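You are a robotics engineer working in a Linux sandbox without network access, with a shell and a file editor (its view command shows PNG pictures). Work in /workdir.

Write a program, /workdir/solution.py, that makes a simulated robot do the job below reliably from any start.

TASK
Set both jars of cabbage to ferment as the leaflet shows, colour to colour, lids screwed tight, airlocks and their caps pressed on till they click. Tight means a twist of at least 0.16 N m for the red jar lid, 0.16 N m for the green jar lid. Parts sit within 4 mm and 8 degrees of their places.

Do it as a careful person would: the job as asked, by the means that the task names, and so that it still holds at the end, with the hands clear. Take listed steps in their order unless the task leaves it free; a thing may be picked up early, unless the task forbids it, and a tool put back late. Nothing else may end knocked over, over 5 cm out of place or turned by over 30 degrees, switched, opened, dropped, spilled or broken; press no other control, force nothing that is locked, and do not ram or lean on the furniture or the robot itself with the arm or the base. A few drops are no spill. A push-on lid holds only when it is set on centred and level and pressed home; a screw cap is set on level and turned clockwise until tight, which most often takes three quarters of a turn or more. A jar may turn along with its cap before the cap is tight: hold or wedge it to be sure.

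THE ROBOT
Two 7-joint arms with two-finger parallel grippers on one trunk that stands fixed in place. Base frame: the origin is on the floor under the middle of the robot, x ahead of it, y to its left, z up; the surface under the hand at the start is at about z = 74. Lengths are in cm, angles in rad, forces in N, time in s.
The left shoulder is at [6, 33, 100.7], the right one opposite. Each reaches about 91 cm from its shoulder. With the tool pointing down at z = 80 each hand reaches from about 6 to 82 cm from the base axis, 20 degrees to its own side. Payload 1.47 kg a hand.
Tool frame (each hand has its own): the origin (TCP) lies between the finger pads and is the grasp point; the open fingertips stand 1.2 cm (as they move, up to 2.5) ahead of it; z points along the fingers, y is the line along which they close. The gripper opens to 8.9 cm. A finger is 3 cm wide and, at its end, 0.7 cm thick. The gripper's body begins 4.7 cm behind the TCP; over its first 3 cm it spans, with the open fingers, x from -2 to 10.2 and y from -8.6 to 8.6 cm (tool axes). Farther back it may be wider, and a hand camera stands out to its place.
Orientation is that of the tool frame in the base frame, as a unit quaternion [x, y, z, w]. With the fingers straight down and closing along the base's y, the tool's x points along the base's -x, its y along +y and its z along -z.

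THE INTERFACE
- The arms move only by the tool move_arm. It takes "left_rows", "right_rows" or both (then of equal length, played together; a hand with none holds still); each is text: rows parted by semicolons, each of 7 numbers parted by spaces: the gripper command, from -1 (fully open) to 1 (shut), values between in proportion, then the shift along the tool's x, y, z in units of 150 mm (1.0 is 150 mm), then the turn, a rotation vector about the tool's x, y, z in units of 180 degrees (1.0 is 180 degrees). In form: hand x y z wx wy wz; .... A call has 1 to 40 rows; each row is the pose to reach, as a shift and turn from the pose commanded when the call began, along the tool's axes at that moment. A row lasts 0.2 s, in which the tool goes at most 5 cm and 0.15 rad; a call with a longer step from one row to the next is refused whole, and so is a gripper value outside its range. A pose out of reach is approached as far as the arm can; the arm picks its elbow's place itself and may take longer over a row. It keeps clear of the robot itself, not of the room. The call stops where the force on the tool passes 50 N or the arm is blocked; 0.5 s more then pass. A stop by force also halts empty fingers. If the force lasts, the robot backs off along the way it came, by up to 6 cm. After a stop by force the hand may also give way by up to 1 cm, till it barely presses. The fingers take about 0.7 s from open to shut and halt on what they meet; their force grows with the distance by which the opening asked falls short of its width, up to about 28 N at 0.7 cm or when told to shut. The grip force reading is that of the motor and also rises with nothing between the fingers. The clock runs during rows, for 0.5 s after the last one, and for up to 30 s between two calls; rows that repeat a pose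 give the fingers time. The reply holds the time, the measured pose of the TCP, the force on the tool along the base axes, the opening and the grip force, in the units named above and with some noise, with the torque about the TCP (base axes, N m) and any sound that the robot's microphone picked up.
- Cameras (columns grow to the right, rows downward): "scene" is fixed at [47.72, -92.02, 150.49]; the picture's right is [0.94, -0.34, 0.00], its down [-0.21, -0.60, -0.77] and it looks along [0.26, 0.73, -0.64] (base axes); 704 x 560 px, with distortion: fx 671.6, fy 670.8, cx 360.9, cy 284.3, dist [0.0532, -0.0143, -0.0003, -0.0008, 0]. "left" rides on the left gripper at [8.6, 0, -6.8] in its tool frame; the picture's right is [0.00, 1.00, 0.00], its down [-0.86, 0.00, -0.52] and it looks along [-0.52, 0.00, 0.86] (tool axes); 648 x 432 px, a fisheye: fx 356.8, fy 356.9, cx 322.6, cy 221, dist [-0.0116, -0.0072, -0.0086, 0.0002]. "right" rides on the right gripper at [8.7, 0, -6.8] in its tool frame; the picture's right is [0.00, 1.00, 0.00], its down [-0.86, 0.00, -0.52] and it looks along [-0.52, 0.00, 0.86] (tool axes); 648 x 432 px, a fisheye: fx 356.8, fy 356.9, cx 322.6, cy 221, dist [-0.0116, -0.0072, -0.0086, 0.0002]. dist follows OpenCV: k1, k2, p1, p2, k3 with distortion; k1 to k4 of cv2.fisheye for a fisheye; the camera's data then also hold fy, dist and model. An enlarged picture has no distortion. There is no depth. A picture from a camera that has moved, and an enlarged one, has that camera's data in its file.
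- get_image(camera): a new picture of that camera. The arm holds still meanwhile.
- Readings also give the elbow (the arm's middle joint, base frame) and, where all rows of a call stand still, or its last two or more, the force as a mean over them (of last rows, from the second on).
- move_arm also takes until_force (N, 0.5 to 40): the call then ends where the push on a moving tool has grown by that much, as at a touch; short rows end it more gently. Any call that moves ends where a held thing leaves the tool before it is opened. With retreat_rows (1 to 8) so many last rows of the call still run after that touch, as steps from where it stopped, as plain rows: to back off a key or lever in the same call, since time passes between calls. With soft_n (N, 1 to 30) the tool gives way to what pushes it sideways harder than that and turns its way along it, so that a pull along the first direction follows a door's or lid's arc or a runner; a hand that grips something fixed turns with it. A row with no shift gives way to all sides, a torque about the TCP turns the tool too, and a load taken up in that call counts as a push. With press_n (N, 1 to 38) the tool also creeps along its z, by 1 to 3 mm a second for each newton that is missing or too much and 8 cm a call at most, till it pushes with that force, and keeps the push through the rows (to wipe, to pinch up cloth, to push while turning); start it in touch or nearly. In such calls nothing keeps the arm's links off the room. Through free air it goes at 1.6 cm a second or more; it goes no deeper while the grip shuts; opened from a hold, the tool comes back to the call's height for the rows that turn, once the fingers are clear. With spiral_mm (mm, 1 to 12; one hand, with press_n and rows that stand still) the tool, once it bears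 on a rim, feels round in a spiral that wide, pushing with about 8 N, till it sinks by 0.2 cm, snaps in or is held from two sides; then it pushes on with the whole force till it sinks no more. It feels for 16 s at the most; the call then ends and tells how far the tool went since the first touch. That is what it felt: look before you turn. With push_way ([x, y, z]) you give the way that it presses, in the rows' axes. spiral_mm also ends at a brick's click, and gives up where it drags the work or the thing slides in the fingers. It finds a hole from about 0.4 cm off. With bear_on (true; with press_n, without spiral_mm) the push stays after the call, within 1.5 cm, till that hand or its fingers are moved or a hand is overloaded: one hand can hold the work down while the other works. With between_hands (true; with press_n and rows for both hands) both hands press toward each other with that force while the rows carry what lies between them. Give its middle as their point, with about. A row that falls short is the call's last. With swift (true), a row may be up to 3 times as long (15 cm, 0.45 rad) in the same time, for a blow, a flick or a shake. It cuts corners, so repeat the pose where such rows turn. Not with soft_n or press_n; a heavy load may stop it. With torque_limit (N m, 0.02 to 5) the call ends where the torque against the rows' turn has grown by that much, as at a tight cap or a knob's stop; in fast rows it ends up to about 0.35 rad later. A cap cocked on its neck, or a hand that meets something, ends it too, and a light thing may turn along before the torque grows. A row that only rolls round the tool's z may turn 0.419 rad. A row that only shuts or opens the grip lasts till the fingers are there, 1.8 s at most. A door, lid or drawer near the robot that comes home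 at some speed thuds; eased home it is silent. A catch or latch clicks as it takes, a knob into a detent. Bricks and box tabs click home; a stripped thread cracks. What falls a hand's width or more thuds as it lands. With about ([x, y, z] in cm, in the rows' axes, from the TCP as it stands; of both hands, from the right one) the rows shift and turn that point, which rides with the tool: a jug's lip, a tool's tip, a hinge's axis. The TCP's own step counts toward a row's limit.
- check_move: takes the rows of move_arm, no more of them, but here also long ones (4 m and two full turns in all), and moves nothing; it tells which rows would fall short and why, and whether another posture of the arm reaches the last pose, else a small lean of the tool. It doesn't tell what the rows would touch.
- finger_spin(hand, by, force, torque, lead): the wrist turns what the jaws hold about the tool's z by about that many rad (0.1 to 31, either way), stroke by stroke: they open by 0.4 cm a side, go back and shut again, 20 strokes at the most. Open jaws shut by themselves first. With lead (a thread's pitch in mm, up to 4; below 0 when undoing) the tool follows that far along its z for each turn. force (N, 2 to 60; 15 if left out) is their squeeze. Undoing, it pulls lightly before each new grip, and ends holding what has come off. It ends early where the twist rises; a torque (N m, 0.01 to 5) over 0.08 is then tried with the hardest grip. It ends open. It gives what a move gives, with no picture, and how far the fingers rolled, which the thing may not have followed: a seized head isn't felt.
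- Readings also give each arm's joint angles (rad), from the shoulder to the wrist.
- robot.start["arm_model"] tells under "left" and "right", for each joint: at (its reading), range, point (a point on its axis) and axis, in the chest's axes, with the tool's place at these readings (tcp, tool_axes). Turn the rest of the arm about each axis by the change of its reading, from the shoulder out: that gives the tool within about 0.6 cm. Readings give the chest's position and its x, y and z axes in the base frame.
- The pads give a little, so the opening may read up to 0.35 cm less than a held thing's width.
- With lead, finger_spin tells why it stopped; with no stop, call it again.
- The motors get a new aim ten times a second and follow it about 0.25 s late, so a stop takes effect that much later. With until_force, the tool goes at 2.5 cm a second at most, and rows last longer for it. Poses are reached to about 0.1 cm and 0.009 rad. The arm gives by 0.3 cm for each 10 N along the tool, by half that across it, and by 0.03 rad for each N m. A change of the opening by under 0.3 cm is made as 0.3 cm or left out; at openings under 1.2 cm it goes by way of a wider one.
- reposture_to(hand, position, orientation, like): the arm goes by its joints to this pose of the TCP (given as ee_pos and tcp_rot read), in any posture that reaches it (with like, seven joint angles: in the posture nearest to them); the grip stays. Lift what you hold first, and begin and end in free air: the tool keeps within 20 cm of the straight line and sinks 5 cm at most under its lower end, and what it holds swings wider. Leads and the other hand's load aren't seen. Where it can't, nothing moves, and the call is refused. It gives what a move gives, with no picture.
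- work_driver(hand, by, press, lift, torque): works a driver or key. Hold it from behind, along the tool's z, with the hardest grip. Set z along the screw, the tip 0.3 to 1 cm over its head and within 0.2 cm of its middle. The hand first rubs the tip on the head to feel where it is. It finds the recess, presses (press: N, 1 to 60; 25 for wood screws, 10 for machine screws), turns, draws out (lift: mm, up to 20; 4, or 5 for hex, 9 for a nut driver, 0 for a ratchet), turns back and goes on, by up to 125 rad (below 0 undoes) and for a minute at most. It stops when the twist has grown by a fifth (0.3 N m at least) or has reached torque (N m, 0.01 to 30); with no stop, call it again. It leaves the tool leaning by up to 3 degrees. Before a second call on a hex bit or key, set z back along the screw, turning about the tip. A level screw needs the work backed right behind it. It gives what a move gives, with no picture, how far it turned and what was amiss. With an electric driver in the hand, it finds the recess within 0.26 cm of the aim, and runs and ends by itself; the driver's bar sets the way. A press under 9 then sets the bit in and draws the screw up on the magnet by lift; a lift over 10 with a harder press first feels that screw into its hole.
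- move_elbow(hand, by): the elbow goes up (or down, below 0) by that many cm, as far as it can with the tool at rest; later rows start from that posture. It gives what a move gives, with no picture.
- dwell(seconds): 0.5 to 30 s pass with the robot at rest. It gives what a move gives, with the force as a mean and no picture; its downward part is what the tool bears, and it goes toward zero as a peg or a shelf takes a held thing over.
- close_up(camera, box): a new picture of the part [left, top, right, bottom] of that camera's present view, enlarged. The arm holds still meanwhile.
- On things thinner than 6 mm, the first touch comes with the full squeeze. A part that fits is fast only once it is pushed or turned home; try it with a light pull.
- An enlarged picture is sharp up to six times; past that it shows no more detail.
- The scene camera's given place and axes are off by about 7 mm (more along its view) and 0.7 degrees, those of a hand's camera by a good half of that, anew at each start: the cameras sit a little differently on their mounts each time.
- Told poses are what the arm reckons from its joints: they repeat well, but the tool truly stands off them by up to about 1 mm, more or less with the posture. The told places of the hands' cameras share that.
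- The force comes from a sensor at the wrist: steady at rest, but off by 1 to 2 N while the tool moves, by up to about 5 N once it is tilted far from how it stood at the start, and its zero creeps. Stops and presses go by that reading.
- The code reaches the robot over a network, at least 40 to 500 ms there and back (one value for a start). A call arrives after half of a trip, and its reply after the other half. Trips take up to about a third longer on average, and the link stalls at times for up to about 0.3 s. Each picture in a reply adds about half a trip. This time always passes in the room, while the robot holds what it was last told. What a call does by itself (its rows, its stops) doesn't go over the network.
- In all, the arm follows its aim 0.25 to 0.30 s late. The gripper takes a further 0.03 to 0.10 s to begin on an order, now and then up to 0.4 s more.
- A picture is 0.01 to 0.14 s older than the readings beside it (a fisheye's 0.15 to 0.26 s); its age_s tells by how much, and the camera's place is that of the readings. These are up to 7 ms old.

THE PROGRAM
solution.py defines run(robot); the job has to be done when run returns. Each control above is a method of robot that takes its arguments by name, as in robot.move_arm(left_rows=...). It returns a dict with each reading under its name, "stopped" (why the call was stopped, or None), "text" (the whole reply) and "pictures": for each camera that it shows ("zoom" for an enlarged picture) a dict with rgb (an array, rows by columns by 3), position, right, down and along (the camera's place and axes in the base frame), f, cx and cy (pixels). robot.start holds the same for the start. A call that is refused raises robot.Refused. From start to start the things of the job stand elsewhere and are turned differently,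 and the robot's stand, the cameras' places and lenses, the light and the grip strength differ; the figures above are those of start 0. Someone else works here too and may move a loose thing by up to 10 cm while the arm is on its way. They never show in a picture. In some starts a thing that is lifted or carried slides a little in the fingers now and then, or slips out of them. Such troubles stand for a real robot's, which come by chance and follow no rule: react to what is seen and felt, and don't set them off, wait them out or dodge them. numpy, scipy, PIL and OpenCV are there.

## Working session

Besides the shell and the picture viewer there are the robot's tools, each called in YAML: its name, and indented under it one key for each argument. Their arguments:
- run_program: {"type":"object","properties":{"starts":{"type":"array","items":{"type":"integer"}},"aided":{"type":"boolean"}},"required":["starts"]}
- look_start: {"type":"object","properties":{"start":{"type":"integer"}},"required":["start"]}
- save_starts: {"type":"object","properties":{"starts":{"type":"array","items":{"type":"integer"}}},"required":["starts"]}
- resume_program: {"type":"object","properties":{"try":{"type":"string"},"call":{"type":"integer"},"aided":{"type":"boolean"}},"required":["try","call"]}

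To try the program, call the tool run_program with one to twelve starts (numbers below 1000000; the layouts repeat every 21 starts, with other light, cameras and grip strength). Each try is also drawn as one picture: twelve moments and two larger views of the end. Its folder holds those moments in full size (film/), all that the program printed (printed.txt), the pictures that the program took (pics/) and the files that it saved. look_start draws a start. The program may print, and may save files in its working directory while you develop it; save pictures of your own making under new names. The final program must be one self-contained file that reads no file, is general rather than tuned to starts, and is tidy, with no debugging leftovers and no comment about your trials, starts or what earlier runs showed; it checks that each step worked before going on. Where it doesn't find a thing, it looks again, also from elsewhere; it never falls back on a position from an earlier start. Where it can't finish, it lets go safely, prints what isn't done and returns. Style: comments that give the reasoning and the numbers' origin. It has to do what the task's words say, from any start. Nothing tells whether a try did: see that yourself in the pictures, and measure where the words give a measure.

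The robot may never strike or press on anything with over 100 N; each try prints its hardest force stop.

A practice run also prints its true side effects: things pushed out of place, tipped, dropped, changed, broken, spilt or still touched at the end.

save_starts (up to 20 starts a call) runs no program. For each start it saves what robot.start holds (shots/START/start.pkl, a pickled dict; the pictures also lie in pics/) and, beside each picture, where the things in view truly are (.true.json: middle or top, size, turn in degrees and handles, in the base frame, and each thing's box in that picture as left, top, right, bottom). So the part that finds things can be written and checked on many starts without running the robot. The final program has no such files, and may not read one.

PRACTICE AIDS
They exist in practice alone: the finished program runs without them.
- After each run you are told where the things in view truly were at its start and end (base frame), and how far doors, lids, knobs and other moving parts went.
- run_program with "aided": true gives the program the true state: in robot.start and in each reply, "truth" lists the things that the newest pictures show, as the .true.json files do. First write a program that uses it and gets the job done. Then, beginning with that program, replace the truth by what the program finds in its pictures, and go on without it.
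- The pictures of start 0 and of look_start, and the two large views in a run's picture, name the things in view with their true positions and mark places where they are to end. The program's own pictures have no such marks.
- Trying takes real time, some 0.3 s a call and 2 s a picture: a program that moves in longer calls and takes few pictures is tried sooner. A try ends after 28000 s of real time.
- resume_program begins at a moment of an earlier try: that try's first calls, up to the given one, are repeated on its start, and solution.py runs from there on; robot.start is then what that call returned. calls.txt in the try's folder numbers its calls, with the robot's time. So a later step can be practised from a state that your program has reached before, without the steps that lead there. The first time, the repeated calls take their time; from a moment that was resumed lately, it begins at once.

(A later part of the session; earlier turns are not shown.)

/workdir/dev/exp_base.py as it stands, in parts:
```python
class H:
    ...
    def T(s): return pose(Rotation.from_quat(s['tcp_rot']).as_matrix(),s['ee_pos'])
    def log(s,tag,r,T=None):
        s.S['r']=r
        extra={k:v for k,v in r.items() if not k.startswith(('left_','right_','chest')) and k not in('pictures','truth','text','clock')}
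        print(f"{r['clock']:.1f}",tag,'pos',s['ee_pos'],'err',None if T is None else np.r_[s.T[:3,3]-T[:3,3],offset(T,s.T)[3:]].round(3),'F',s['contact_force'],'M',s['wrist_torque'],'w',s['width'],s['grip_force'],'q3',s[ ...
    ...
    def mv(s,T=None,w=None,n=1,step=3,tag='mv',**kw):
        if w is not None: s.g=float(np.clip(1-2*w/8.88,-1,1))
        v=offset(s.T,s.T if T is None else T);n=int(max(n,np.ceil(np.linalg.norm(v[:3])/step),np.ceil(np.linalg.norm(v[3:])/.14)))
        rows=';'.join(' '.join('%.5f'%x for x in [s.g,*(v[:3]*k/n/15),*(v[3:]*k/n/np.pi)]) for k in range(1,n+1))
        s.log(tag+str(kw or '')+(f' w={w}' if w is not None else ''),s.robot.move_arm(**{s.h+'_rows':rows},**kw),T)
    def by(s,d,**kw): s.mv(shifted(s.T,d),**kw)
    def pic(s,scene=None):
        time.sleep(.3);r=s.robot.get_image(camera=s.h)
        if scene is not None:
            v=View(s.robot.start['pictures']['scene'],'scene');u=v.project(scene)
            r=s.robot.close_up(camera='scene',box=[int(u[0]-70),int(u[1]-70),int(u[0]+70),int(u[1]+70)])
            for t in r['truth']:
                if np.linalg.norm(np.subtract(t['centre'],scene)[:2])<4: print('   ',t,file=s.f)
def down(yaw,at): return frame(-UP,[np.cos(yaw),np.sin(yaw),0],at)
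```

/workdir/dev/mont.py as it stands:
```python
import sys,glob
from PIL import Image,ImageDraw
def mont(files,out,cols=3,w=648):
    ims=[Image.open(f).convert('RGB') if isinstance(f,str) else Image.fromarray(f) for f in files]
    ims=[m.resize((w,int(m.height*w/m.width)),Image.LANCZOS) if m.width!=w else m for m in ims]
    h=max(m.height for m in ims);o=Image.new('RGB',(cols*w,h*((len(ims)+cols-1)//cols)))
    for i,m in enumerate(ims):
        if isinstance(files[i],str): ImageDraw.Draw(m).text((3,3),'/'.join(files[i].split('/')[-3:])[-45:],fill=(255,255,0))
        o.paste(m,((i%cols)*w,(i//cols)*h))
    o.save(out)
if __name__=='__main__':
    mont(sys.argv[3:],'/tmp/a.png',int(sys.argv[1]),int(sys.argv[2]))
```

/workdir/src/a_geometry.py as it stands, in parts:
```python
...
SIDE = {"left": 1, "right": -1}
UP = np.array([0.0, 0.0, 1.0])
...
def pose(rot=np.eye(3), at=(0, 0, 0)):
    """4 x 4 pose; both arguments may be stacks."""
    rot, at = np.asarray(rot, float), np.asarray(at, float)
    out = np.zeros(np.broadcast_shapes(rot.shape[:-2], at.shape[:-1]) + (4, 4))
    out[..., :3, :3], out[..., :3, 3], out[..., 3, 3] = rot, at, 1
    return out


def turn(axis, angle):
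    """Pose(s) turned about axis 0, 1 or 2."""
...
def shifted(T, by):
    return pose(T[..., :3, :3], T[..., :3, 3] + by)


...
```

```bash
cd /workdir && cat runs/008_start18/log.txt | sed -e "s/{'stopped': None}//" -e 's/  */ /g' -e 's/\[ /[/g' -e 's/ \]/]/g' | grep -v '^right_\|^chest\|^left_' | cut -c1-420; cat runs/008_start18/printed.txt
```

```text
3.8 jo pos [53.07 28.32 110.45] err [0.006 0.042 0.034 -0.003 -0.002 -0.001] F [0.3 -0.1 -0.2] M [0.04 0.04 -0.01] w 8.88 0.0 q3 -0.021 
7.4 jo pos [53.14 -28.23 110.4] err [0.076 0.048 -0.016 0.003 -0.002 0.001] F [0.3 -0.4 -0.5] M [0.05 0.01 0.03] w 8.88 0.1 q3 -0.005 
{'name': 'jar stand', 'centre': [65.8, -4.5, 75.6], 'size': [25.0, 11.0, 3.2], 'yaw': -110.0, 'tilt': 0, 'foot_top_z': [74.0, 77.2]}
pocket [67.869 1.185 74.]
{'name': 'red cabbage jar', 'centre': [67.8, 45.9, 80.8], 'size': [6.0, 6.0, 13.7], 'yaw': -31.0, 'tilt': 0, 'foot_top_z': [74.0, 87.7]}
9.6 mv w=8.88 pos [67.78 45.9 102.03] err [-0.02 0. 0.03 0.005 0.003 0.002] F [0.6 0. -0.9] M [0.01 0.08 0.01] w 8.88 0.0 q3 -0.166 {'stopped': None, "left joints allow a turn about the tool's z of": [2.443, -4.014]}
11.7 mv pos [67.83 45.88 87.03] err [0.03 -0.02 0.03 0.002 -0.001 -0.001] F [0.1 -0.1 -0.2] M [0.02 0.02 -0.01] w 8.88 0.1 q3 -0.147 {'stopped': None, "left joints allow a turn about the tool's z of": [2.443, -4.189]}
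13.6 mv{'until_force': 8} pos [67.78 45.93 84.01] err [-0.02 0.03 0.01 0.002 -0.001 -0.001] F [0.1 -0.1 0.9] M [0.02 0.01 -0.01] w 8.88 0.0 q3 -0.141 {'stopped': None, "left joints allow a turn about the tool's z of": [2.618, -4.189]}
15.3 mv w=0 pos [67.77 45.92 84.] err None F [0.2 0.3 0.1] M [-0.05 0.02 0.02] w 6.0 27.5 q3 -0.14 {'stopped': None, "left joints allow a turn about the tool's z of": [2.618, -4.189]}
17.4 mv pos [67.72 45.92 101.78] err [-0.05 0. -0.22 -0.004 -0.005 -0.] F [0.1 0.2 -5.6] M [-0.01 0.01 0.] w 6.0 27.7 q3 -0.138 {'stopped': None, "left joints allow a turn about the tool's z of": [2.443, -4.014]}
20.7 mv pos [67.79 6.62 102.13] err [-0.079 5.435 0.13 0.001 0.008 0.023] F [0.5 -0.3 -4.5] M [0.04 0.09 0.] w 6.0 27.8 q3 -0.04 {'stopped': None, 'left hand out of reach, approached as far as the arm can': 'row 9 (row 9: the arm is stretched; short by 1.0 cm and 0.0 rad)', "left joints allow a turn about the tool's z of": [3.142, -3.142]}
22.7 mv pos [67.87 1.21 87.91] err [0.001 0.025 -0.09 0. 0. 0.003] F [0.4 0.6 -5.2] M [-0.1 0.07 -0.01] w 6.0 27.9 q3 -0.019 {'stopped': None, "left joints allow a turn about the tool's z of": [3.316, -3.142]}
23.6 mv pos [67.88 1.23 88.02] err [0.011 0.045 0.02 0. 0. -0.005] F [0.4 -0.1 -5.] M [0.03 0.07 -0.01] w 6.0 27.9 q3 -0.021 {'stopped': None, "left joints allow a turn about the tool's z of": [3.316, -3.142]}
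26.0 mv{'until_force': 8} pos [67.94 1.22 85.19] err [0.071 0.035 1.69 -0.002 0.002 0.001] F [0.7 0.6 -2.6] M [-0.02 0.07 0.] w 6.0 27.8 q3 -0.017 {'stopped': "stopped in row 2 (left hand): the force on the tool changed by as much as was asked; the commanded pose now lies on the row's line, as far along as the tool got", "left joints allow a turn about the tool's z of": [3.316, -3.142], 'stopped in row 2 (left hand)'
43.2 mv{'press_n': 15, 'spiral_mm': 4} pos [67.81 1.38 85.15] err None F [0.7 3.7 4.6] M [0.03 0.05 -0.18] w 6.0 27.7 q3 -0.017 {'stopped': None, "left joints allow a turn about the tool's z of": [3.491, -3.142], 'the left tool went since the first touch': [-0.09, 0.13, -0.02]}
45.4 mv w=8.88 pos [67.82 1.39 85.15] err None F [0.6 0.1 -0.2] M [-0.01 0.09 0.] w 8.88 0.1 q3 -0.017 {'stopped': None, "left joints allow a turn about the tool's z of": [3.316, -3.142]}
47.1 mv pos [67.5 1.23 96.17] err [-0.32 -0.16 -4.98 -0.007 -0.007 0.008] F [0.7 0. 0.2] M [0. 0.11 0.] w 8.88 0.0 q3 -0.009 {'stopped': None, 'left hand out of reach, approached as far as the arm can': 'row 5 (row 5: the arm is stretched; short by 1.8 cm and 0.0 rad)', "left joints allow a turn about the tool's z of": [3.316, -2.967]}
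 {'name': 'red cabbage jar', 'centre': [67.9, 1.4, 82.0], 'size': [6.0, 6.0, 13.7], 'yaw': -19.0, 'tilt': 0, 'foot_top_z': [75.2, 88.9]}
{'name': 'glass weight', 'centre': [51.1, -4.7, 75.5], 'size': [4.4, 4.4, 3.1], 'yaw': 109.0, 'tilt': 0, 'foot_top_z': [74.0, 77.1]}
49.9 mv w=2.5 pos [51.06 -4.7 99.91] err [-0.04 0. -0.09 0.01 -0.003 -0.004] F [0.9 -0.1 0.2] M [0.01 0.13 -0.01] w 2.53 0.2 q3 0.178 {'stopped': None, "left joints allow a turn about the tool's z of": [2.618, -3.665]}
52.0 mv pos [50.98 -4.77 80.82] err [-0.12 -0.07 0.02 -0.002 -0.003 0.003] F [0.8 0. 0.4] M [-0.02 0.11 0.] w 2.53 0.0 q3 0.168 {'stopped': None, "left joints allow a turn about the tool's z of": [2.967, -4.189]}
53.9 mv{'until_force': 8} pos [51.07 -4.71 77.78] err [-0.03 -0.01 -0.02 -0.002 -0.003 0.003] F [0.5 0.1 0.1] M [-0.01 0.08 0.] w 2.53 0.1 q3 0.161 {'stopped': None, "left joints allow a turn about the tool's z of": [2.967, -4.189]}
55.2 mv w=0 pos [51.12 -4.66 77.79] err None F [0.4 0. -0.1] M [-0.01 0.09 -0.01] w 0.8 27.8 q3 0.166 {'stopped': None, "left joints allow a turn about the tool's z of": [2.967, -4.189]}
57.5 mv pos [50.92 -4.76 99.92] err [-0.2 -0.1 -0.07 0. 0. 0.] F [0.5 0. -0.9] M [-0.01 0.06 -0.01] w 0.8 27.7 q3 0.211 {'stopped': None, "left joints allow a turn about the tool's z of": [2.618, -3.665]}
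60.5 mv pos [65.76 0.57 100.02] err [-2.109 -0.615 0.02 0.002 0.006 0.15] F [0.6 0.3 -0.9] M [-0.04 0.08 -0.01] w 0.8 28.1 q3 -0.003 {'stopped': None, 'left hand out of reach, approached as far as the arm can': 'row 8 (row 8: the arm is stretched; short by 0.3 cm and 0.017 rad)', "left joints allow a turn about the tool's z of": [3.491, -2.793]}
62.6 mv pos [67.82 1.19 93.69] err [-0.049 0.005 0.19 -0.004 -0.004 0.] F [0.6 -0.1 -0.8] M [0.01 0.07 -0.01] w 0.8 27.8 q3 -0.024 {'stopped': None, "left joints allow a turn about the tool's z of": [3.665, -2.618]}
64.2 mv pos [67.94 1.18 93.41] err [0.071 -0.005 -0.09 0.004 0.002 0.] F [0.4 -0.2 -0.7] M [0.03 0.05 0.] w 0.8 28.2 q3 -0.028 {'stopped': None, "left joints allow a turn about the tool's z of": [3.665, -2.618]}
 {'name': 'red cabbage jar', 'centre': [67.9, 1.4, 82.0], 'size': [6.0, 6.0, 13.7], 'yaw': -19.0, 'tilt': 0, 'foot_top_z': [75.2, 88.9]}
 {'name': 'glass weight', 'centre': [68.0, 1.2, 91.1], 'size': [4.4, 4.4, 3.1], 'yaw': -180.0, 'tilt': 0, 'foot_top_z': [89.6, 92.7]}
67.7 mv{'until_force': 5} pos [67.87 1.23 89.28] err [0.001 0.045 2.28 0.006 0.002 0.] F [0.4 0.7 0.] M [0.01 0.09 -0.01] w 0.8 28.0 q3 -0.028 {'stopped': "stopped in row 3 (left hand): the force on the tool changed by as much as was asked; the commanded pose now lies on the row's line, as far along as the tool got", "left joints allow a turn about the tool's z of": [3.665, -2.793], 'stopped in row 3 (left hand)': "t
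85.0 mv{'press_n': 8, 'spiral_mm': 4} pos [67.82 1.26 89.26] err None F [1.1 1.6 7.7] M [-0.02 0.21 -0.02] w 0.8 28.1 q3 -0.028 {'stopped': None, "left joints allow a turn about the tool's z of": [3.665, -2.793], 'the left tool went since the first touch': [-0.05, 0.05, -0.01]}
86.5 mv w=1.5 pos [67.83 1.33 89.25] err None F [1. 1. -0.3] M [0.02 0.09 -0.01] w 1.47 0.1 q3 -0.028 {'stopped': None, "left joints allow a turn about the tool's z of": [3.665, -2.793]}
88.0 mv pos [67.68 1.32 96.08] err [-0.15 -0.01 -5.17 0.004 -0.004 0.002] F [0.7 0. -0.3] M [0.01 0.11 0.] w 1.52 0.1 q3 -0.024 {'stopped': None, 'left hand out of reach, approached as far as the arm can': 'row 4 (row 4: the arm is stretched; short by 2.1 cm and 0.0 rad)', "left joints allow a turn about the tool's z of": [3.665, -2.618]}
 {'name': 'red cabbage jar', 'centre': [68.0, 1.4, 82.0], 'size': [6.0, 6.0, 13.7], 'yaw': -19.0, 'tilt': 0, 'foot_top_z': [75.2, 88.9]}
 {'name': 'glass weight', 'centre': [67.9, 1.3, 87.0], 'size': [4.4, 4.4, 3.1], 'yaw': -178.0, 'tilt': 0, 'foot_top_z': [85.5, 88.6]}
{'name': 'green jar lid', 'centre': [48.5, 8.5, 75.3], 'size': [6.0, 6.0, 2.6], 'yaw': 17.0, 'tilt': 0, 'foot_top_z': [74.0, 76.6]}
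90.8 mv w=8 pos [48.42 8.5 99.97] err [-0.08 0. -0.03 -0.002 0. 0.002] F [0.9 0. 0.] M [0.01 0.14 -0.01] w 8.0 0.1 q3 0.012 {'stopped': None, "left joints allow a turn about the tool's z of": [3.491, -2.443]}
92.9 mv pos [48.55 8.43 79.32] err [0.05 -0.07 -0.03 -0.002 -0.002 0.] F [0.8 0.4 0.5] M [-0.07 0.12 0.] w 8.0 0.1 q3 0.023 {'stopped': None, "left joints allow a turn about the tool's z of": [4.189, -3.142]}
94.8 mv{'until_force': 8} pos [48.49 8.49 76.37] err [-0.01 -0.01 0.02 -0.002 -0.002 0.] F [0.7 0. -0.2] M [0. 0.1 0.01] w 8.0 0.1 q3 0.023 {'stopped': None, "left joints allow a turn about the tool's z of": [4.363, -3.142]}
96.6 mv w=0 pos [48.48 8.49 76.39] err None F [0.8 0. -0.1] M [0.01 0.12 0.] w 5.92 27.4 q3 0.021 {'stopped': None, "left joints allow a turn about the tool's z of": [4.363, -3.142]}
99.1 mv pos [48.4 8.44 100.07] err [-0.08 -0.05 0.03 0. 0. 0.] F [0.6 -0.1 -0.4] M [0.01 0.09 0.] w 5.92 27.4 q3 0.038 {'stopped': None, "left joints allow a turn about the tool's z of": [3.491, -2.443]}
102.5 mv pos [66.33 1.83 99.89] err [-1.539 0.645 -0.11 0. 0.003 0.116] F [0.8 0.2 -0.2] M [-0.04 0.12 -0.01] w 5.92 27.4 q3 -0.162 {'stopped': None, 'left hand out of reach, approached as far as the arm can': 'row 11 (row 11: the arm is stretched; short by 1.7 cm and 0.122 rad)', "left joints allow a turn about the tool's z of": [4.887, -1.222]}
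104.6 mv pos [67.88 1.19 92.17] err [0.011 0.005 0.17 -0.006 -0.005 0.007] F [0.8 -0.1 -0.3] M [0.02 0.12 -0.01] w 5.92 28.5 q3 -0.185 {'stopped': None, "left joints allow a turn about the tool's z of": [5.236, -1.222]}
105.5 mv pos [67.88 1.21 92.05] err [0.011 0.025 0.05 0.003 -0. -0.003] F [0.8 0. -0.4] M [0. 0.12 -0.01] w 5.92 27.6 q3 -0.185 {'stopped': None, "left joints allow a turn about the tool's z of": [5.236, -1.222]}
107.1 mv{'until_force': 5} pos [67.91 1.22 90.93] err [0.041 0.035 2.93 0. 0.003 -0.004] F [0.5 0. -0.9] M [0. 0.08 -0.01] w 5.92 27.5 q3 -0.187 {'stopped': "stopped in row 2 (left hand): the force on the tool changed by as much as was asked; the commanded pose now lies on the row's line, as far along as the tool got", "left joints allow a turn about the tool's z of": [5.236, -1.222], 'stopped in row 2 (left hand)': 
 {'name': 'red cabbage jar', 'centre': [68.0, 1.4, 82.0], 'size': [6.0, 6.0, 13.7], 'yaw': -19.0, 'tilt': 0, 'foot_top_z': [75.2, 88.9]}
 {'name': 'glass weight', 'centre': [67.9, 1.3, 87.0], 'size': [4.4, 4.4, 3.1], 'yaw': -178.0, 'tilt': 0, 'foot_top_z': [85.5, 88.6]}
 {'name': 'green jar lid', 'centre': [67.9, 1.1, 89.9], 'size': [6.0, 6.0, 2.6], 'yaw': 102.0, 'tilt': 8, 'foot_top_z': [88.1, 91.8]}
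109.5 mv{'press_n': 6, 'torque_limit': 0.3} pos [67.91 1.25 90.21] err [0. 0.03 -0.72 0.001 0.001 -0.078] F [0. 1. -0.2] M [-0.03 0.18 -0.08] w 5.92 27.5 q3 -0.124 {'stopped': 'stopped in row 4 (left hand): the torque grew by the amount asked; the commanded pose is now the measured one', "left joints allow a turn about the tool's z of": [4.712, -1.571], 'stopped in row 4 (left hand)': 'the torque grew by the amount a
111.0 mv{'press_n': 6, 'torque_limit': 0.3} pos [68.01 1.26 89.82] err [0.1 0.01 -0.39 -0.003 0.009 -0.002] F [-0.1 1.5 3.] M [-0.05 0.1 0.04] w 5.92 28.1 q3 -0.052 {'stopped': None, "left joints allow a turn about the tool's z of": [4.363, -2.094]}
112.5 mv{'press_n': 6, 'torque_limit': 0.3} pos [68.05 1.29 89.78] err [0.04 0.03 -0.04 -0. -0.003 -0.004] F [-0.4 1.8 5.4] M [-0.03 -0.01 0.05] w 5.92 27.8 q3 0.026 {'stopped': None, "left joints allow a turn about the tool's z of": [3.84, -2.618]}
114.0 mv{'press_n': 6, 'torque_limit': 0.3} pos [68.06 1.28 89.77] err [0.01 -0.01 -0.01 0.005 0.001 0.001] F [-1.3 2.5 5.6] M [0.01 0.12 0.08] w 5.92 27.4 q3 0.099 {'stopped': None, "left joints allow a turn about the tool's z of": [3.316, -3.142]}
115.5 mv{'press_n': 6, 'torque_limit': 0.3} pos [68.02 1.31 89.73] err [-0.04 0.03 -0.04 -0.001 0.004 0.003] F [-1.2 2.1 6.2] M [0.08 0.21 0.08] w 5.92 27.2 q3 0.176 {'stopped': None, "left joints allow a turn about the tool's z of": [2.793, -3.665]}
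116.9 mv{'press_n': 6, 'torque_limit': 0.3} pos [68.08 1.26 89.67] err [0.06 -0.05 -0.06 -0.001 -0.006 0.002] F [-1.1 2. 5.5] M [0.06 0.03 0.07] w 5.92 27.5 q3 0.25 {'stopped': None, "left joints allow a turn about the tool's z of": [2.269, -4.189]}
118.4 mv{'press_n': 6, 'torque_limit': 0.3} pos [68.02 1.29 89.65] err [-0.06 0.03 -0.02 0.003 0.006 -0.005] F [-0.5 1.7 5.1] M [0.16 0.14 0.07] w 5.92 27.0 q3 0.325 {'stopped': None, "left joints allow a turn about the tool's z of": [1.745, -4.712]}
146.4 spin pos [67.99 1.22 89.61] err None F [0.6 0. -0.2] M [0. 0.08 0.] w 7.36 0.0 q3 0.25 {'stopped': None, 'fingers rolled': 6.004, 'strokes': 3}
clock: 146.4
fingers rolled: 6.004
strokes: 3
175.9 spin pos [68. 1.33 89.61] err None F [0.3 -0.3 -0.2] M [0.03 0.04 0.] w 7.28 0.1 q3 0.19 {'stopped': None, 'fingers rolled': 6.004, 'strokes': 4}
clock: 175.9
fingers rolled: 6.004
strokes: 4
177.0 mv w=8.88 pos [68. 1.33 89.61] err None F [0.2 -0.4 -0.1] M [0.05 0.03 0.] w 8.88 0.1 q3 0.19 {'stopped': None, "left joints allow a turn about the tool's z of": [2.269, -4.014]}
178.5 mv pos [67.91 1.38 95.4] err [-0.09 0.05 -8.21 0.002 0.003 -0.003] F [0.6 -0.3 -0.4] M [0.04 0.08 -0.01] w 8.88 0.1 q3 0.105 {'stopped': None, 'left hand out of reach, approached as far as the arm can': 'row 3 (row 3: the arm is stretched; short by 2.6 cm and 0.0 rad)', "left joints allow a turn about the tool's z of": [2.269, -4.014]}
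 {'name': 'red cabbage jar', 'centre': [68.0, 1.4, 82.0], 'size': [6.0, 6.0, 13.7], 'yaw': -24.0, 'tilt': 0, 'foot_top_z': [75.2, 88.9]}
 {'name': 'glass weight', 'centre': [68.1, 1.4, 87.0], 'size': [4.4, 4.4, 3.1], 'yaw': 179.0, 'tilt': 0, 'foot_top_z': [85.5, 88.6]}
 {'name': 'green jar lid', 'centre': [68.0, 1.4, 88.8], 'size': [6.0, 6.0, 2.6], 'yaw': -68.0, 'tilt': 0, 'foot_top_z': [87.5, 90.1]}
{'name': 'red airlock', 'centre': [72.3, 35.8, 78.1], 'size': [3.2, 3.2, 7.1], 'yaw': -91.0, 'tilt': 0, 'foot_top_z': [74.5, 81.6]}
182.0 mv w=5 pos [71.82 32.4 104.87] err [-0.48 -3.4 -1.13 0.002 0.004 0.14] F [0.4 -0.4 -0.2] M [0.05 0.06 0.] w 4.96 0.1 q3 -0.127 {'stopped': None, 'left hand out of reach, approached as far as the arm can': 'row 10 (row 10: the arm is stretched; short by 3.7 cm and 0.14 rad)', "left joints allow a turn about the tool's z of": [2.967, -3.316]}
184.4 mv pos [72.25 35.76 84.11] err [-0.05 -0.04 0.11 -0.004 0.002 0.002] F [0.5 -0.6 -0.1] M [0.08 0.08 0.] w 4.96 0.0 q3 -0.091 {'stopped': None, "left joints allow a turn about the tool's z of": [3.316, -3.491]}
186.3 mv{'until_force': 8} pos [72.28 35.81 80.92] err [-0.02 0.01 -0.08 0.002 -0.008 -0.008] F [0.6 -0.1 0.] M [0.02 0.08 0.01] w 4.96 0.1 q3 -0.091 {'stopped': None, "left joints allow a turn about the tool's z of": [3.316, -3.491]}
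187.6 mv w=0 pos [72.3 35.85 80.98] err None F [-0.4 -0.4 1.6] M [0.01 0.05 -0.01] w 3.2 28.2 q3 -0.094 {'stopped': None, "left joints allow a turn about the tool's z of": [3.316, -3.491]}
190.0 mv pos [72.08 35.91 104.04] err [-0.22 0.06 -1.94 -0.002 0.004 -0.002] F [0.3 -0.1 -0.2] M [0.03 0.04 -0.01] w 3.2 28.0 q3 -0.068 {'stopped': None, 'left hand out of reach, approached as far as the arm can': 'row 9 (row 9: the arm is stretched; short by 1.9 cm and 0.0 rad)', "left joints allow a turn about the tool's z of": [2.967, -3.142]}
192.8 mv pos [69.48 16.39 105.03] err [1.611 15.205 -0.97 0. 0.002 0.] F [0.5 -0.5 -0.4] M [0.07 0.07 0.] w 3.2 27.2 q3 -0.037 {'stopped': None, 'left hand out of reach, approached as far as the arm can': 'row 5 (row 5: the arm is stretched; short by 2.2 cm and 0.0 rad)', "left joints allow a turn about the tool's z of": [3.316, -2.793]}
194.5 mv pos [68.1 4.66 99.13] err [0.231 3.475 1.63 0.002 0.002 0.] F [0.6 0.1 0.1] M [-0.04 0.07 0.] w 3.2 28.2 q3 -0.026 {'stopped': None, 'left hand out of reach, approached as far as the arm can': 'row 5 (row 5: the arm is stretched; short by 1.0 cm and 0.0 rad)', "left joints allow a turn about the tool's z of": [3.491, -2.618]}
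195.4 mv pos [67.85 3.97 98.65] err [-0.019 2.785 1.15 0. 0.004 0.] F [0.5 -0.4 0.] M [0.05 0.07 -0.01] w 3.2 27.7 q3 -0.016 {'stopped': None, 'left hand out of reach, approached as far as the arm can': 'row 1 (row 1: the arm is stretched; short by 1.0 cm and 0.0 rad)', "left joints allow a turn about the tool's z of": [3.491, -2.618]}
 {'name': 'red cabbage jar', 'centre': [68.0, 1.4, 82.0], 'size': [6.0, 6.0, 13.7], 'yaw': -24.0, 'tilt': 0, 'foot_top_z': [75.2, 88.9]}
 {'name': 'glass weight', 'centre': [68.1, 1.4, 87.0], 'size': [4.4, 4.4, 3.1], 'yaw': 179.0, 'tilt': 0, 'foot_top_z': [85.5, 88.6]}
 {'name': 'red airlock', 'centre': [67.8, 4.0, 95.7], 'size': [3.2, 3.2, 7.1], 'yaw': -91.0, 'tilt': 1, 'foot_top_z': [92.1, 99.2]}
 {'name': 'green jar lid', 'centre': [68.0, 1.4, 88.8], 'size': [6.0, 6.0, 2.6], 'yaw': -68.0, 'tilt': 0, 'foot_top_z': [87.5, 90.1]}
198.5 mv{'until_force': 4} pos [67.89 2.63 95.79] err [0.021 1.445 2.79 0.002 0.002 0.] F [0.3 0.2 0.] M [0.09 0.06 0.] w 3.2 28.2 q3 -0.014 {'stopped': "stopped in row 2 (left hand): the force on the tool changed by as much as was asked; the commanded pose now lies on the row's line, as far along as the tool got", "left joints allow a turn about the tool's z of": [3.665, -2.618], 'stopped in row 2 (left hand)': "the
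215.7 mv{'press_n': 38, 'spiral_mm': 4} pos [67.74 2.64 95.76] err None F [2.9 1.4 7.5] M [0.09 -0.09 0.01] w 3.2 27.3 q3 -0.017 {'stopped': None, "left joints allow a turn about the tool's z of": [3.665, -2.793], 'the left tool went since the first touch': [-0.15, 0.0, -0.02]}
217.3 mv w=5 pos [67.7 2.64 95.74] err None F [0.5 -0.1 -0.2] M [0.01 0.07 0.] w 4.99 0.1 q3 -0.017 {'stopped': None, "left joints allow a turn about the tool's z of": [3.665, -2.618]}
218.3 mv pos [67.39 2.6 98.33] err [-0.31 -0.04 -7.41 -0.004 -0.01 -0.] F [0.3 0. 0.1] M [0. 0.05 0.] w 4.99 0.0 q3 -0.012 {'stopped': None, 'left hand out of reach, approached as far as the arm can': 'row 2 (row 2: the arm is stretched; short by 1.8 cm and 0.0 rad)', "left joints allow a turn about the tool's z of": [3.491, -2.618]}
 {'name': 'red cabbage jar', 'centre': [67.9, 1.4, 82.0], 'size': [6.0, 6.0, 13.7], 'yaw': -22.0, 'tilt': 0, 'foot_top_z': [75.2, 88.9]}
 {'name': 'glass weight', 'centre': [68.0, 1.4, 87.0], 'size': [4.4, 4.4, 3.1], 'yaw': -179.0, 'tilt': 0, 'foot_top_z': [85.5, 88.6]}
 {'name': 'red airlock', 'centre': [67.8, 2.6, 92.8], 'size': [3.2, 3.2, 7.1], 'yaw': -91.0, 'tilt': 0, 'foot_top_z': [89.3, 96.4]}
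 {'name': 'green jar lid', 'centre': [67.9, 1.3, 88.8], 'size': [6.0, 6.0, 2.6], 'yaw': -67.0, 'tilt': 0, 'foot_top_z': [87.5, 90.1]}
{'name': 'airlock float', 'centre': [64.2, 28.9, 77.5], 'size': [2.2, 2.2, 3.9], 'yaw': -91.0, 'tilt': 0, 'foot_top_z': [75.6, 79.5]}
221.3 mv w=4 pos [64.2 28.83 105.95] err [0. -0.07 -0.05 0. -0.004 0.002] F [0.7 -0.6 -1.] M [0.08 0.1 0.] w 4.0 0.2 q3 -0.087 {'stopped': None, "left joints allow a turn about the tool's z of": [3.142, -3.142], 'heard': 'thud, thud'}
223.6 mv pos [64.31 28.99 83.71] err [0.11 0.09 0.11 0.002 -0.002 -0.002] F [0.1 0.1 0.2] M [-0.01 0.01 0.] w 4.0 0.0 q3 -0.073 {'stopped': None, "left joints allow a turn about the tool's z of": [3.665, -3.491]}
225.5 mv{'until_force': 8} pos [64.1 29. 80.54] err [-0.1 0.1 -0.06 -0.002 0.002 -0.002] F [0.3 -0.2 -0.2] M [0.04 0.05 0.01] w 4.0 0.0 q3 -0.066 {'stopped': None, "left joints allow a turn about the tool's z of": [3.665, -3.491]}
226.8 mv w=0 pos [64.22 28.92 80.55] err None F [0.4 0. 0.1] M [0. 0.05 -0.01] w 2.16 28.2 q3 -0.066 {'stopped': None, "left joints allow a turn about the tool's z of": [3.665, -3.491]}
229.4 mv pos [64.16 28.9 105.96] err [-0.06 -0.02 0.01 0. 0. 0.] F [0.2 -0.4 0.1] M [0.05 0.03 0.] w 2.16 28.0 q3 -0.072 {'stopped': None, "left joints allow a turn about the tool's z of": [3.142, -3.142]}
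231.9 mv pos [66.64 8.95 105.92] err [-1.229 7.765 -0.08 -0.002 0.002 -0.002] F [0.5 -0.4 -0.5] M [0.06 0.07 0.] w 2.16 28.1 q3 -0.01 {'stopped': None, 'left hand out of reach, approached as far as the arm can': 'row 6 (row 6: the arm is stretched; short by 3.9 cm and 0.0 rad)', "left joints allow a turn about the tool's z of": [3.491, -2.793]}
232.8 mv pos [66.67 8.2 105.46] err [-1.199 7.015 3.46 -0.004 0.004 -0.002] F [0.2 -0.2 -0.6] M [0.02 0.02 0.] w 2.16 28.2 q3 -0.012 {'stopped': None, 'left hand out of reach, approached as far as the arm can': 'row 1 (row 1: the arm is stretched; short by 2.0 cm and 0.0 rad)', "left joints allow a turn about the tool's z of": [3.491, -2.793]}
238.9 mv{'until_force': 4} pos [67.77 1.82 95.03] err [-0.099 0.635 1.03 -0.002 0. 0.006] F [0.1 -0.2 0.] M [0.01 0.02 -0.01] w 2.16 28.3 q3 0.007 {'stopped': "stopped in row 5 (left hand): the force on the tool changed by as much as was asked; the commanded pose now lies on the row's line, as far along as the tool got", "left joints allow a turn about the tool's z of": [3.665, -2.618], 'stopped in row 5 (left hand)'
239.9 mv w=3.2 pos [67.73 1.85 94.97] err None F [0.6 -0.2 -0.3] M [0.04 0.09 0.] w 3.17 0.0 q3 0.007 {'stopped': None, "left joints allow a turn about the tool's z of": [3.665, -2.618]}
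240.9 mv pos [67.67 1.86 96.84] err [-0.06 0.01 -6.13 0. 0.002 0.] F [0.4 -0.1 -0.1] M [0.02 0.06 -0.01] w 3.17 0.1 q3 -0.005 {'stopped': None, 'left hand out of reach, approached as far as the arm can': 'row 1 (row 1: the arm is stretched; short by 0.8 cm and 0.0 rad)', "left joints allow a turn about the tool's z of": [3.491, -2.618], 'heard': 'thud'}
 {'name': 'red cabbage jar', 'centre': [67.9, 1.4, 82.0], 'size': [6.0, 6.0, 13.7], 'yaw': -22.0, 'tilt': 0, 'foot_top_z': [75.2, 88.9]}
 {'name': 'glass weight', 'centre': [68.0, 1.4, 87.0], 'size': [4.4, 4.4, 3.1], 'yaw': -179.0, 'tilt': 0, 'foot_top_z': [85.5, 88.6]}
 {'name': 'green jar lid', 'centre': [67.9, 1.3, 88.8], 'size': [6.0, 6.0, 2.6], 'yaw': -67.0, 'tilt': 0, 'foot_top_z': [87.5, 90.1]}
{'name': 'green airlock cap', 'centre': [69.7, 25.4, 76.3], 'size': [3.8, 3.8, 1.4], 'yaw': 21.0, 'tilt': 0, 'foot_top_z': [75.6, 77.0]}
243.6 mv w=5.2 pos [69.65 25.31 106.12] err [-0.05 -0.09 0.12 0. -0.002 0.004] F [0.9 -0.5 -0.5] M [0.06 0.13 0.] w 5.15 0.2 q3 -0.03 {'stopped': None, "left joints allow a turn about the tool's z of": [3.316, -3.142]}
246.3 mv pos [69.73 25.63 81.28] err [0.03 0.23 0.03 0.006 0.004 -0.006] F [0.3 -0.3 -0.2] M [0.05 0.03 -0.01] w 5.15 0.0 q3 -0.03 {'stopped': None, "left joints allow a turn about the tool's z of": [3.491, -3.316]}
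248.2 mv{'until_force': 8} pos [69.69 25.42 78.27] err [-0.01 0.02 0.02 0. -0.002 0.] F [0.5 0.1 0.] M [-0.01 0.08 0.01] w 5.15 0.0 q3 -0.023 {'stopped': None, "left joints allow a turn about the tool's z of": [3.491, -3.316]}
250.0 mv w=0 pos [69.67 25.42 78.25] err None F [0.5 0. 0.] M [0.01 0.07 0.] w 3.81 27.9 q3 -0.023 {'stopped': None, "left joints allow a turn about the tool's z of": [3.491, -3.316]}
252.9 mv pos [69.7 25.38 106.] err [0.03 -0.04 0. 0. 0. 0.] F [0.6 -0.2 0.] M [0.04 0.09 0.01] w 3.81 27.5 q3 -0.023 {'stopped': None, "left joints allow a turn about the tool's z of": [3.316, -3.142]}
254.7 mv pos [68.72 15.34 105.88] err [0.851 14.155 -0.12 0. -0.002 0.] F [0.3 -0.1 -0.1] M [0.01 0.05 -0.01] w 3.81 28.1 q3 -0.003 {'stopped': None, 'left hand out of reach, approached as far as the arm can': 'row 3 (row 3: the arm is stretched; short by 2.1 cm and 0.0 rad)', "left joints allow a turn about the tool's z of": [3.316, -2.793]}
256.0 mv pos [68.16 9.9 103.53] err [0.291 8.715 3.53 -0.002 -0.002 0.] F [0.5 -0.3 -0.6] M [0.05 0.08 0.] w 3.81 27.8 q3 -0.002 {'stopped': None, 'left hand out of reach, approached as far as the arm can': 'row 3 (row 3: the arm is stretched; short by 1.7 cm and 0.0 rad)', "left joints allow a turn about the tool's z of": [3.491, -2.793]}
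257.1 mv pos [67.88 7.81 102.42] err [0.011 6.625 2.42 0. -0.002 0.] F [0.5 -0.3 -0.5] M [0.03 0.08 0.] w 3.81 28.3 q3 -0.003 {'stopped': None, 'left hand out of reach, approached as far as the arm can': 'row 2 (row 2: the arm is stretched; short by 2.4 cm and 0.0 rad)', "left joints allow a turn about the tool's z of": [3.491, -2.793]}
 {'name': 'red cabbage jar', 'centre': [67.9, 1.4, 82.0], 'size': [6.0, 6.0, 13.7], 'yaw': -22.0, 'tilt': 0, 'foot_top_z': [75.2, 88.9]}
 {'name': 'glass weight', 'centre': [68.0, 1.4, 87.0], 'size': [4.4, 4.4, 3.1], 'yaw': -179.0, 'tilt': 0, 'foot_top_z': [85.5, 88.6]}
 {'name': 'green jar lid', 'centre': [67.9, 1.3, 88.8], 'size': [6.0, 6.0, 2.6], 'yaw': -67.0, 'tilt': 0, 'foot_top_z': [87.5, 90.1]}
262.9 mv{'until_force': 4} pos [67.86 1.17 94.13] err [-0.009 -0.015 0.13 0. -0.002 0.002] F [0.4 -0.2 -0.5] M [0.03 0.06 0.] w 3.81 27.5 q3 -0.012 {'stopped': None, "left joints allow a turn about the tool's z of": [3.665, -2.618]}
281.5 mv{'press_n': 38, 'spiral_mm': 4} pos [68.04 1.33 91.81] err None F [-0.4 -0.9 7.4] M [0.07 0.07 -0.04] w 3.81 27.5 q3 -0.017 {'stopped': None, "left joints allow a turn about the tool's z of": [3.665, -2.793], 'the left tool went since the first touch': [0.14, 0.15, -0.12]}
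283.0 mv w=5.5 pos [68.03 1.34 91.81] err None F [0.3 -0.2 -0.3] M [0.03 0.04 0.] w 5.47 0.0 q3 -0.017 {'stopped': None, "left joints allow a turn about the tool's z of": [3.665, -2.618]}
284.5 mv pos [67.9 1.5 95.89] err [-0.13 0.16 -3.92 0.006 -0.008 0.018] F [0.8 -0.3 -0.4] M [0.04 0.12 0.01] w 5.47 0.1 q3 0.01 {'stopped': None, 'left hand out of reach, approached as far as the arm can': 'row 2 (row 2: the arm is stretched; short by 0.6 cm and 0.0 rad)', "left joints allow a turn about the tool's z of": [3.665, -2.618]}
 {'name': 'red cabbage jar', 'centre': [68.0, 1.4, 82.0], 'size': [6.0, 6.0, 13.7], 'yaw': -23.0, 'tilt': 0, 'foot_top_z': [75.2, 88.9]}
 {'name': 'glass weight', 'centre': [68.1, 1.4, 87.0], 'size': [4.4, 4.4, 3.1], 'yaw': -180.0, 'tilt': 0, 'foot_top_z': [85.5, 88.6]}
 {'name': 'green jar lid', 'centre': [68.0, 1.5, 88.8], 'size': [6.0, 6.0, 2.6], 'yaw': -68.0, 'tilt': 0, 'foot_top_z': [87.5, 90.1]}
 {'name': 'green airlock cap', 'centre': [68.1, 1.3, 90.0], 'size': [3.8, 3.8, 1.4], 'yaw': 19.0, 'tilt': 0, 'foot_top_z': [89.3, 90.7]}
```

```bash
cd /workdir && ls runs/008_start18 runs/008_start18/pics | tr '\n' ' '; sed -n 34,62p runs/008_start18/calls.txt | cut -c1-100; python3 dev/mont.py 4 480 $(ls runs/008_start18/pics/*.png | sed -n 5,20p)
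```

```text
runs/008_start18: calls.txt film film.png log.txt pics printed.txt solution.py  runs/008_start18/pics: 000_left.json 000_left.png 000_right.json 000_right.png 000_scene.json 000_scene.png 004_scene.json 004_scene.png 011_left.json 011_left.png 022_left.json 022_left.png 023_zoom.json 023_zoom.png 031_left.json 031_left.png 036_left.json 036_left.png 037_zoom.json 037_zoom.png 044_left.json 044_left.png 045_zoom.json 045_zoom.png 053_left.json 053_left.png 059_left.json 059_left.png 060_zoom.json 060_zoom.png 076_left.json 076_left.png 077_zoom.json 077_zoom.png 084_left.json 084_left.png 088_left.json 088_left.png 089_zoom.json 089_zoom.png 096_left.json 096_left.png 097_zoom.json 097_zoom.png 104_left.json 104_left.png 110_left.json 110_left.png 111_zoom.json 111_zoom.png 118_left.json 118_left.png 123_left.json 123_left.png 124_zoom.json 124_zoom.png 130_left.json 130_left.png 131_zoom.json 131_zoom.png 34 88.5 s get_image
35 88.7 s close_up
36 90.8 s move_arm
37 92.9 s move_arm
38 94.8 s move_arm
39 96.6 s move_arm
40 99.1 s move_arm
41 99.5 s get_image
42 102.5 s move_arm
43 104.6 s move_arm
44 105.5 s move_arm
45 107.1 s move_arm
46 107.6 s get_image
47 107.8 s close_up
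48 109.5 s move_arm
49 111.0 s move_arm
50 112.5 s move_arm
51 114.0 s move_arm
52 115.5 s move_arm
53 116.9 s move_arm
54 118.4 s move_arm
55 146.4 s finger_spin
56 175.9 s finger_spin
57 177.0 s move_arm
58 178.5 s move_arm
59 178.9 s get_image
60 179.1 s close_up
61 182.0 s move_arm
62 184.4 s move_arm
```

View /tmp/a.png

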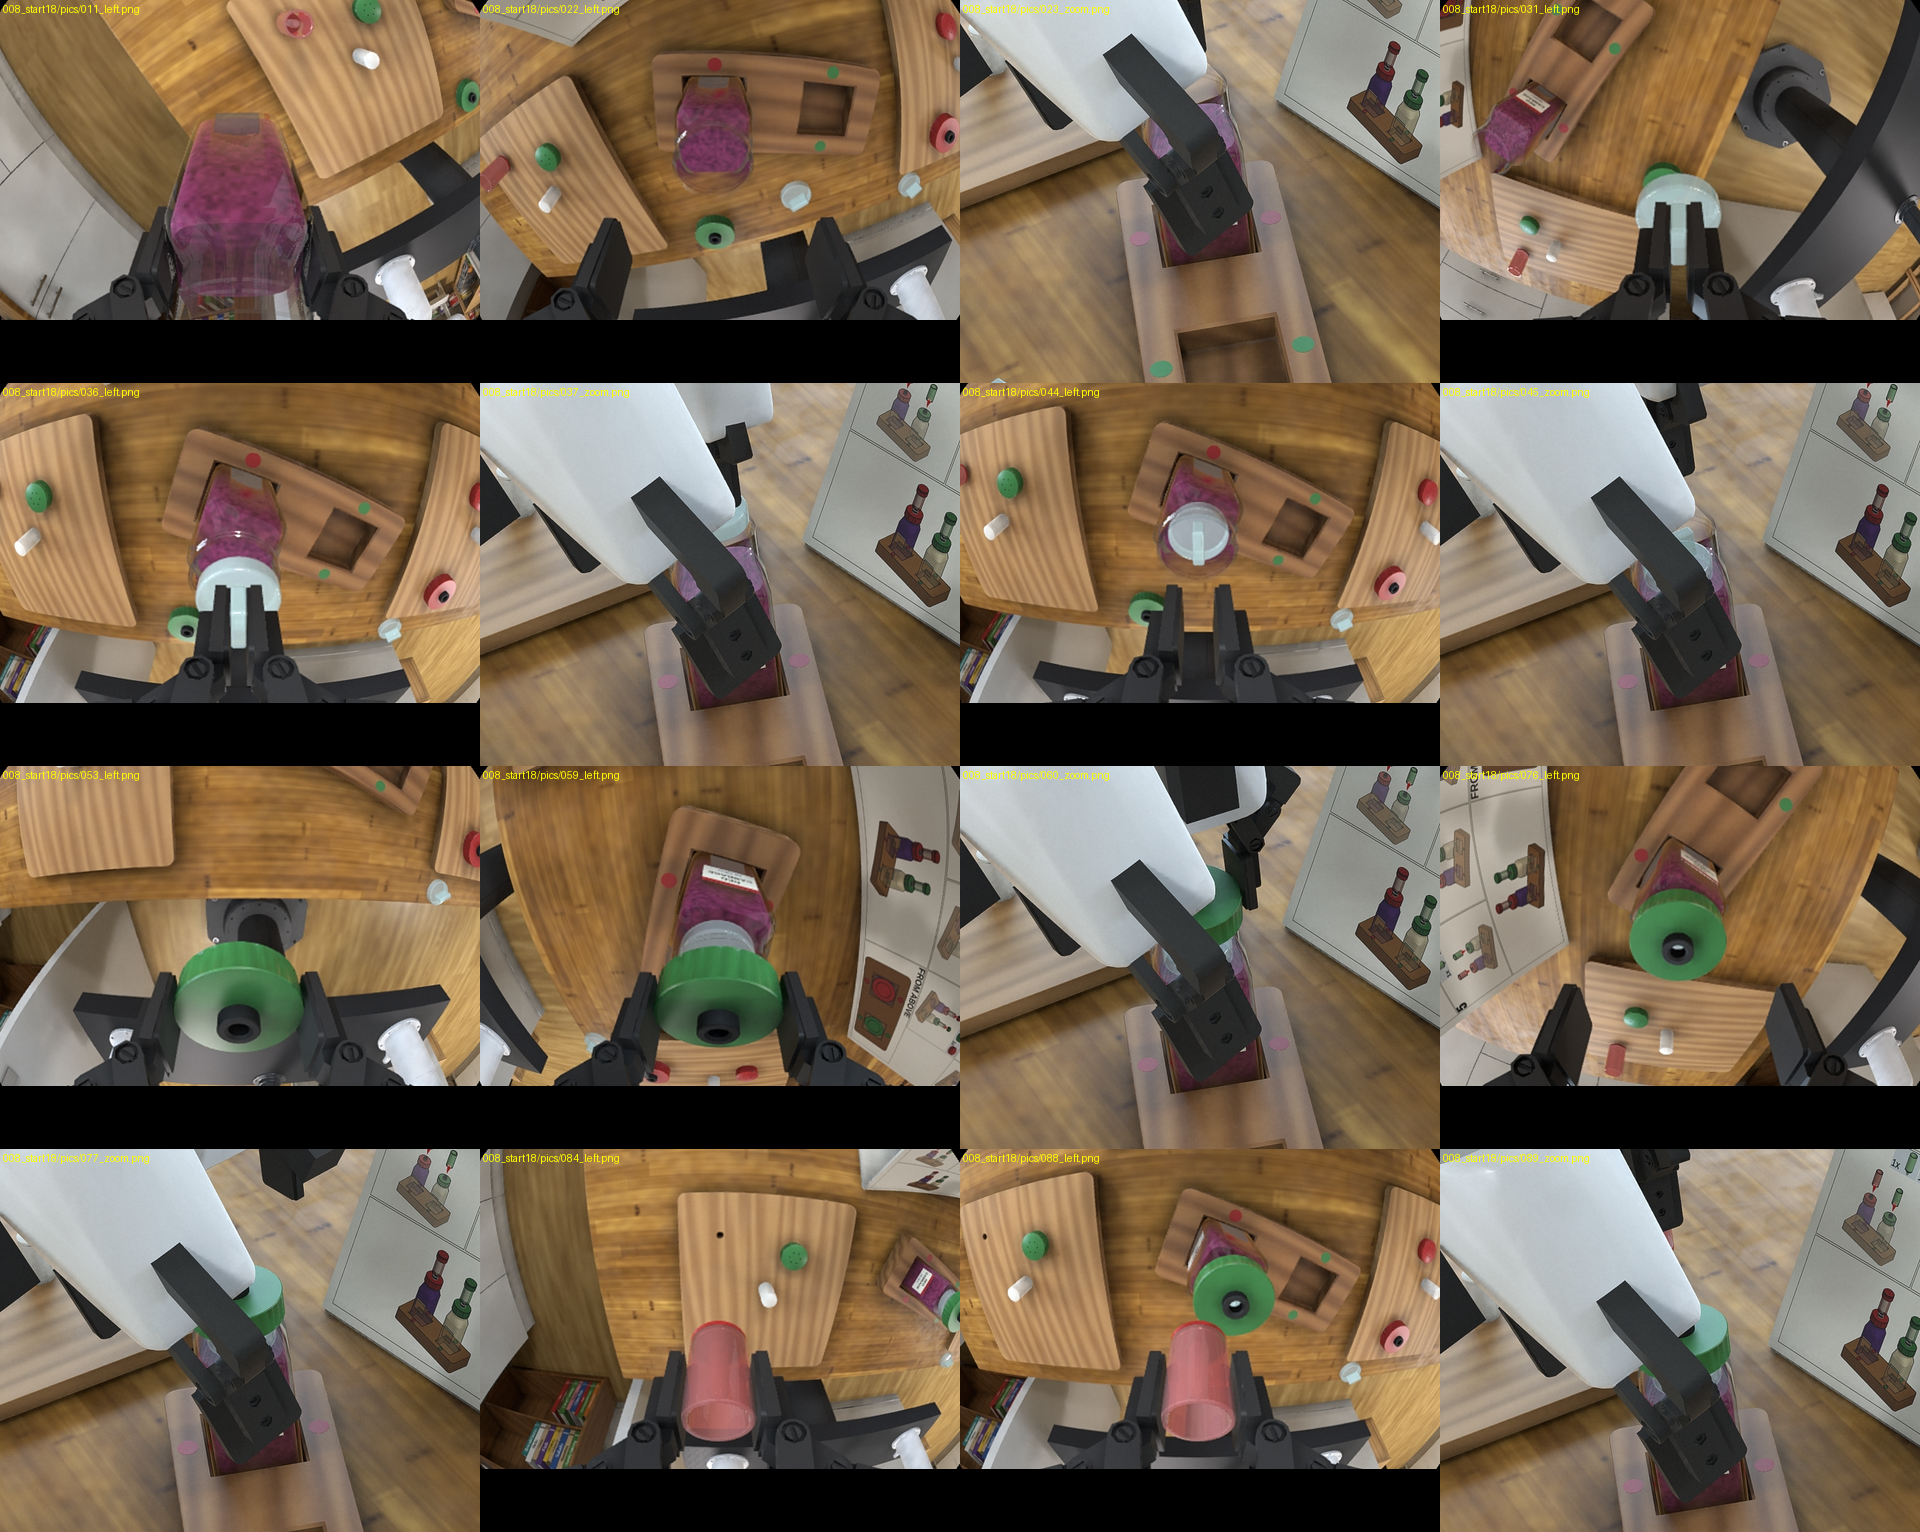

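```bash
cd /workdir && python3 - <<'E'
s=open('dev/exp_base.py').read()
a=s.index('        extra=');b=s.index('    def jo')
s=s[:a]+'''        extra={k[:34]:(v[30:75] if k=='stopped' else v) for k,v in r.items() if v is not None and not k.startswith(('left_','right_','chest','stopped in')) and 'joints allow' not in k and k not in('pictures','truth','text','clock')}
        g=lambda v,n:' '.join(f'{x:.{n}f}' for x in v)
        print(f"{r['clock']:.0f}",tag,'|',g(s['ee_pos'],2),'|F',g(s['contact_force'],1),'|Mz',s['wrist_torque'][2],'w',s['width'],extra or '',file=s.f,flush=True)
'''+s[b:]
s=s.replace("""            r=s.robot.close_up(camera='scene',box=[int(u[0]-70),int(u[1]-70),int(u[0]+70),int(u[1]+70)])
""","").replace("print('   ',t,file=s.f)","print('   ',t['name'],t['centre'],t['yaw'],t['tilt'],t['foot_top_z'],file=s.f)")
open('dev/exp_base.py','w').write(s)
E
cat > dev/exp2.py <<'E'

def run(robot):
    f=open('log.txt','w');S={'r':robot.start}
    if 'arm_model' not in robot.start: robot.start['arm_model']={h:{'point':[[6,33*s,0]]} for h,s in SIDE.items()};print('no model')
    L=H(robot,'left',S,f);R=H(robot,'right',S,f);L.g=.66
    P=np.array([68,1.4,74]);A=np.array
    def pick(L,T,w,hi):
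        L.mv(shifted(T,[0,0,hi-T[2,3]]),w=w,step=4.5);L.mv(T);L.mv(w=0);L.by([0,0,hi-T[2,3]])
    L.mv(down(0,[55,20,100]))
    pick(R,down(0,[54.4,-30.5,75.6+2.2]),8,86);R.mv(down(0,[52,-3,86]));R.mv(down(0,[52,-3,76.25]));R.mv(w=8);R.by([0,0,10]);R.mv(down(0,[40,-35,105]))
    pick(L,down(0,[52,-3,76.2]),8,93)
    L.mv(down(1.5,P+[0,0,19]),step=4.5);L.mv(down(1.5,P+[0,0,18]));L.mv(down(1.5,P+[0,0,14]),until_force=3);L.pic(P+[0,0,13])
    for k in range(4): L.mv(L.T@turn(2,1.1),press_n=5,torque_limit=.25)
    L.pic(P+[0,0,13])
    for k in range(1):
        r=robot.finger_spin(hand='left',by=6,force=30,torque=.25,lead=3);L.log('spin',r)
    L.mv(w=8.88);L.by([0,0,4.5]);L.pic(P+[0,0,13]);L.mv(down(-.4,[62,15,98]))
    lean=lambda a,yaw,at: pose(at=at)@turn(2,yaw)@turn(1,-a)@down(0,[0,0,0])
    G=lambda a,yaw,at,d: lean(a,yaw,at)@pose(at=[0,0,-d])
    pick(L,G(.8,0,[72.3,35.8,74.5+4.8],1),5,98)
    L.mv(G(.8,-.45,P+[0,0,23.5],1),step=4.5);L.mv(G(.8,-.45,P+[0,0,21.5],1));L.pic(P+[0,0,16]);L.mv(G(.8,-.45,P+[0,0,19],1),until_force=3)
    dn=lambda:(L.T[:3,:3].T@-UP).tolist()
    for F in (8,15,22,30,38): L.mv(n=6,press_n=F,push_way=dn())
    L.pic(P+[0,0,18]);L.mv(w=5);L.by([-4,2,7]);L.pic(P+[0,0,18])
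    pick(L,G(.6,0,[64.2,28.9,75.6+3.4],1.6),4,104)
    L.mv(G(.6,-.45,P+[0,0,28],1.6),step=4.5);L.mv(G(.6,-.45,P+[0,0,26.5],1.6));L.pic(P+[0,0,18]);L.mv(G(.6,-.45,P+[0,0,22],1.6),until_force=3);L.mv(w=3.2);L.by([-3,2,5]);L.pic(P+[0,0,18])
    pick(L,G(.5,0,[69.7,25.4,75.6+3],0),5.2,102)
    L.mv(G(.5,-.45,P+[0,0,28],0),step=4.5);L.pic(P+[0,0,20]);L.mv(G(.5,-.45,P+[0,0,22],0),until_force=3)
    for F in (8,15,22,30,38): L.mv(n=6,press_n=F,push_way=dn())
    L.pic(P+[0,0,18]);L.mv(w=5.5);L.by([-3,2,5]);L.pic(P+[0,0,18])
E
cat src/a_geometry.py dev/exp_base.py dev/exp2.py > solution.py
```

```text
(no output)
```

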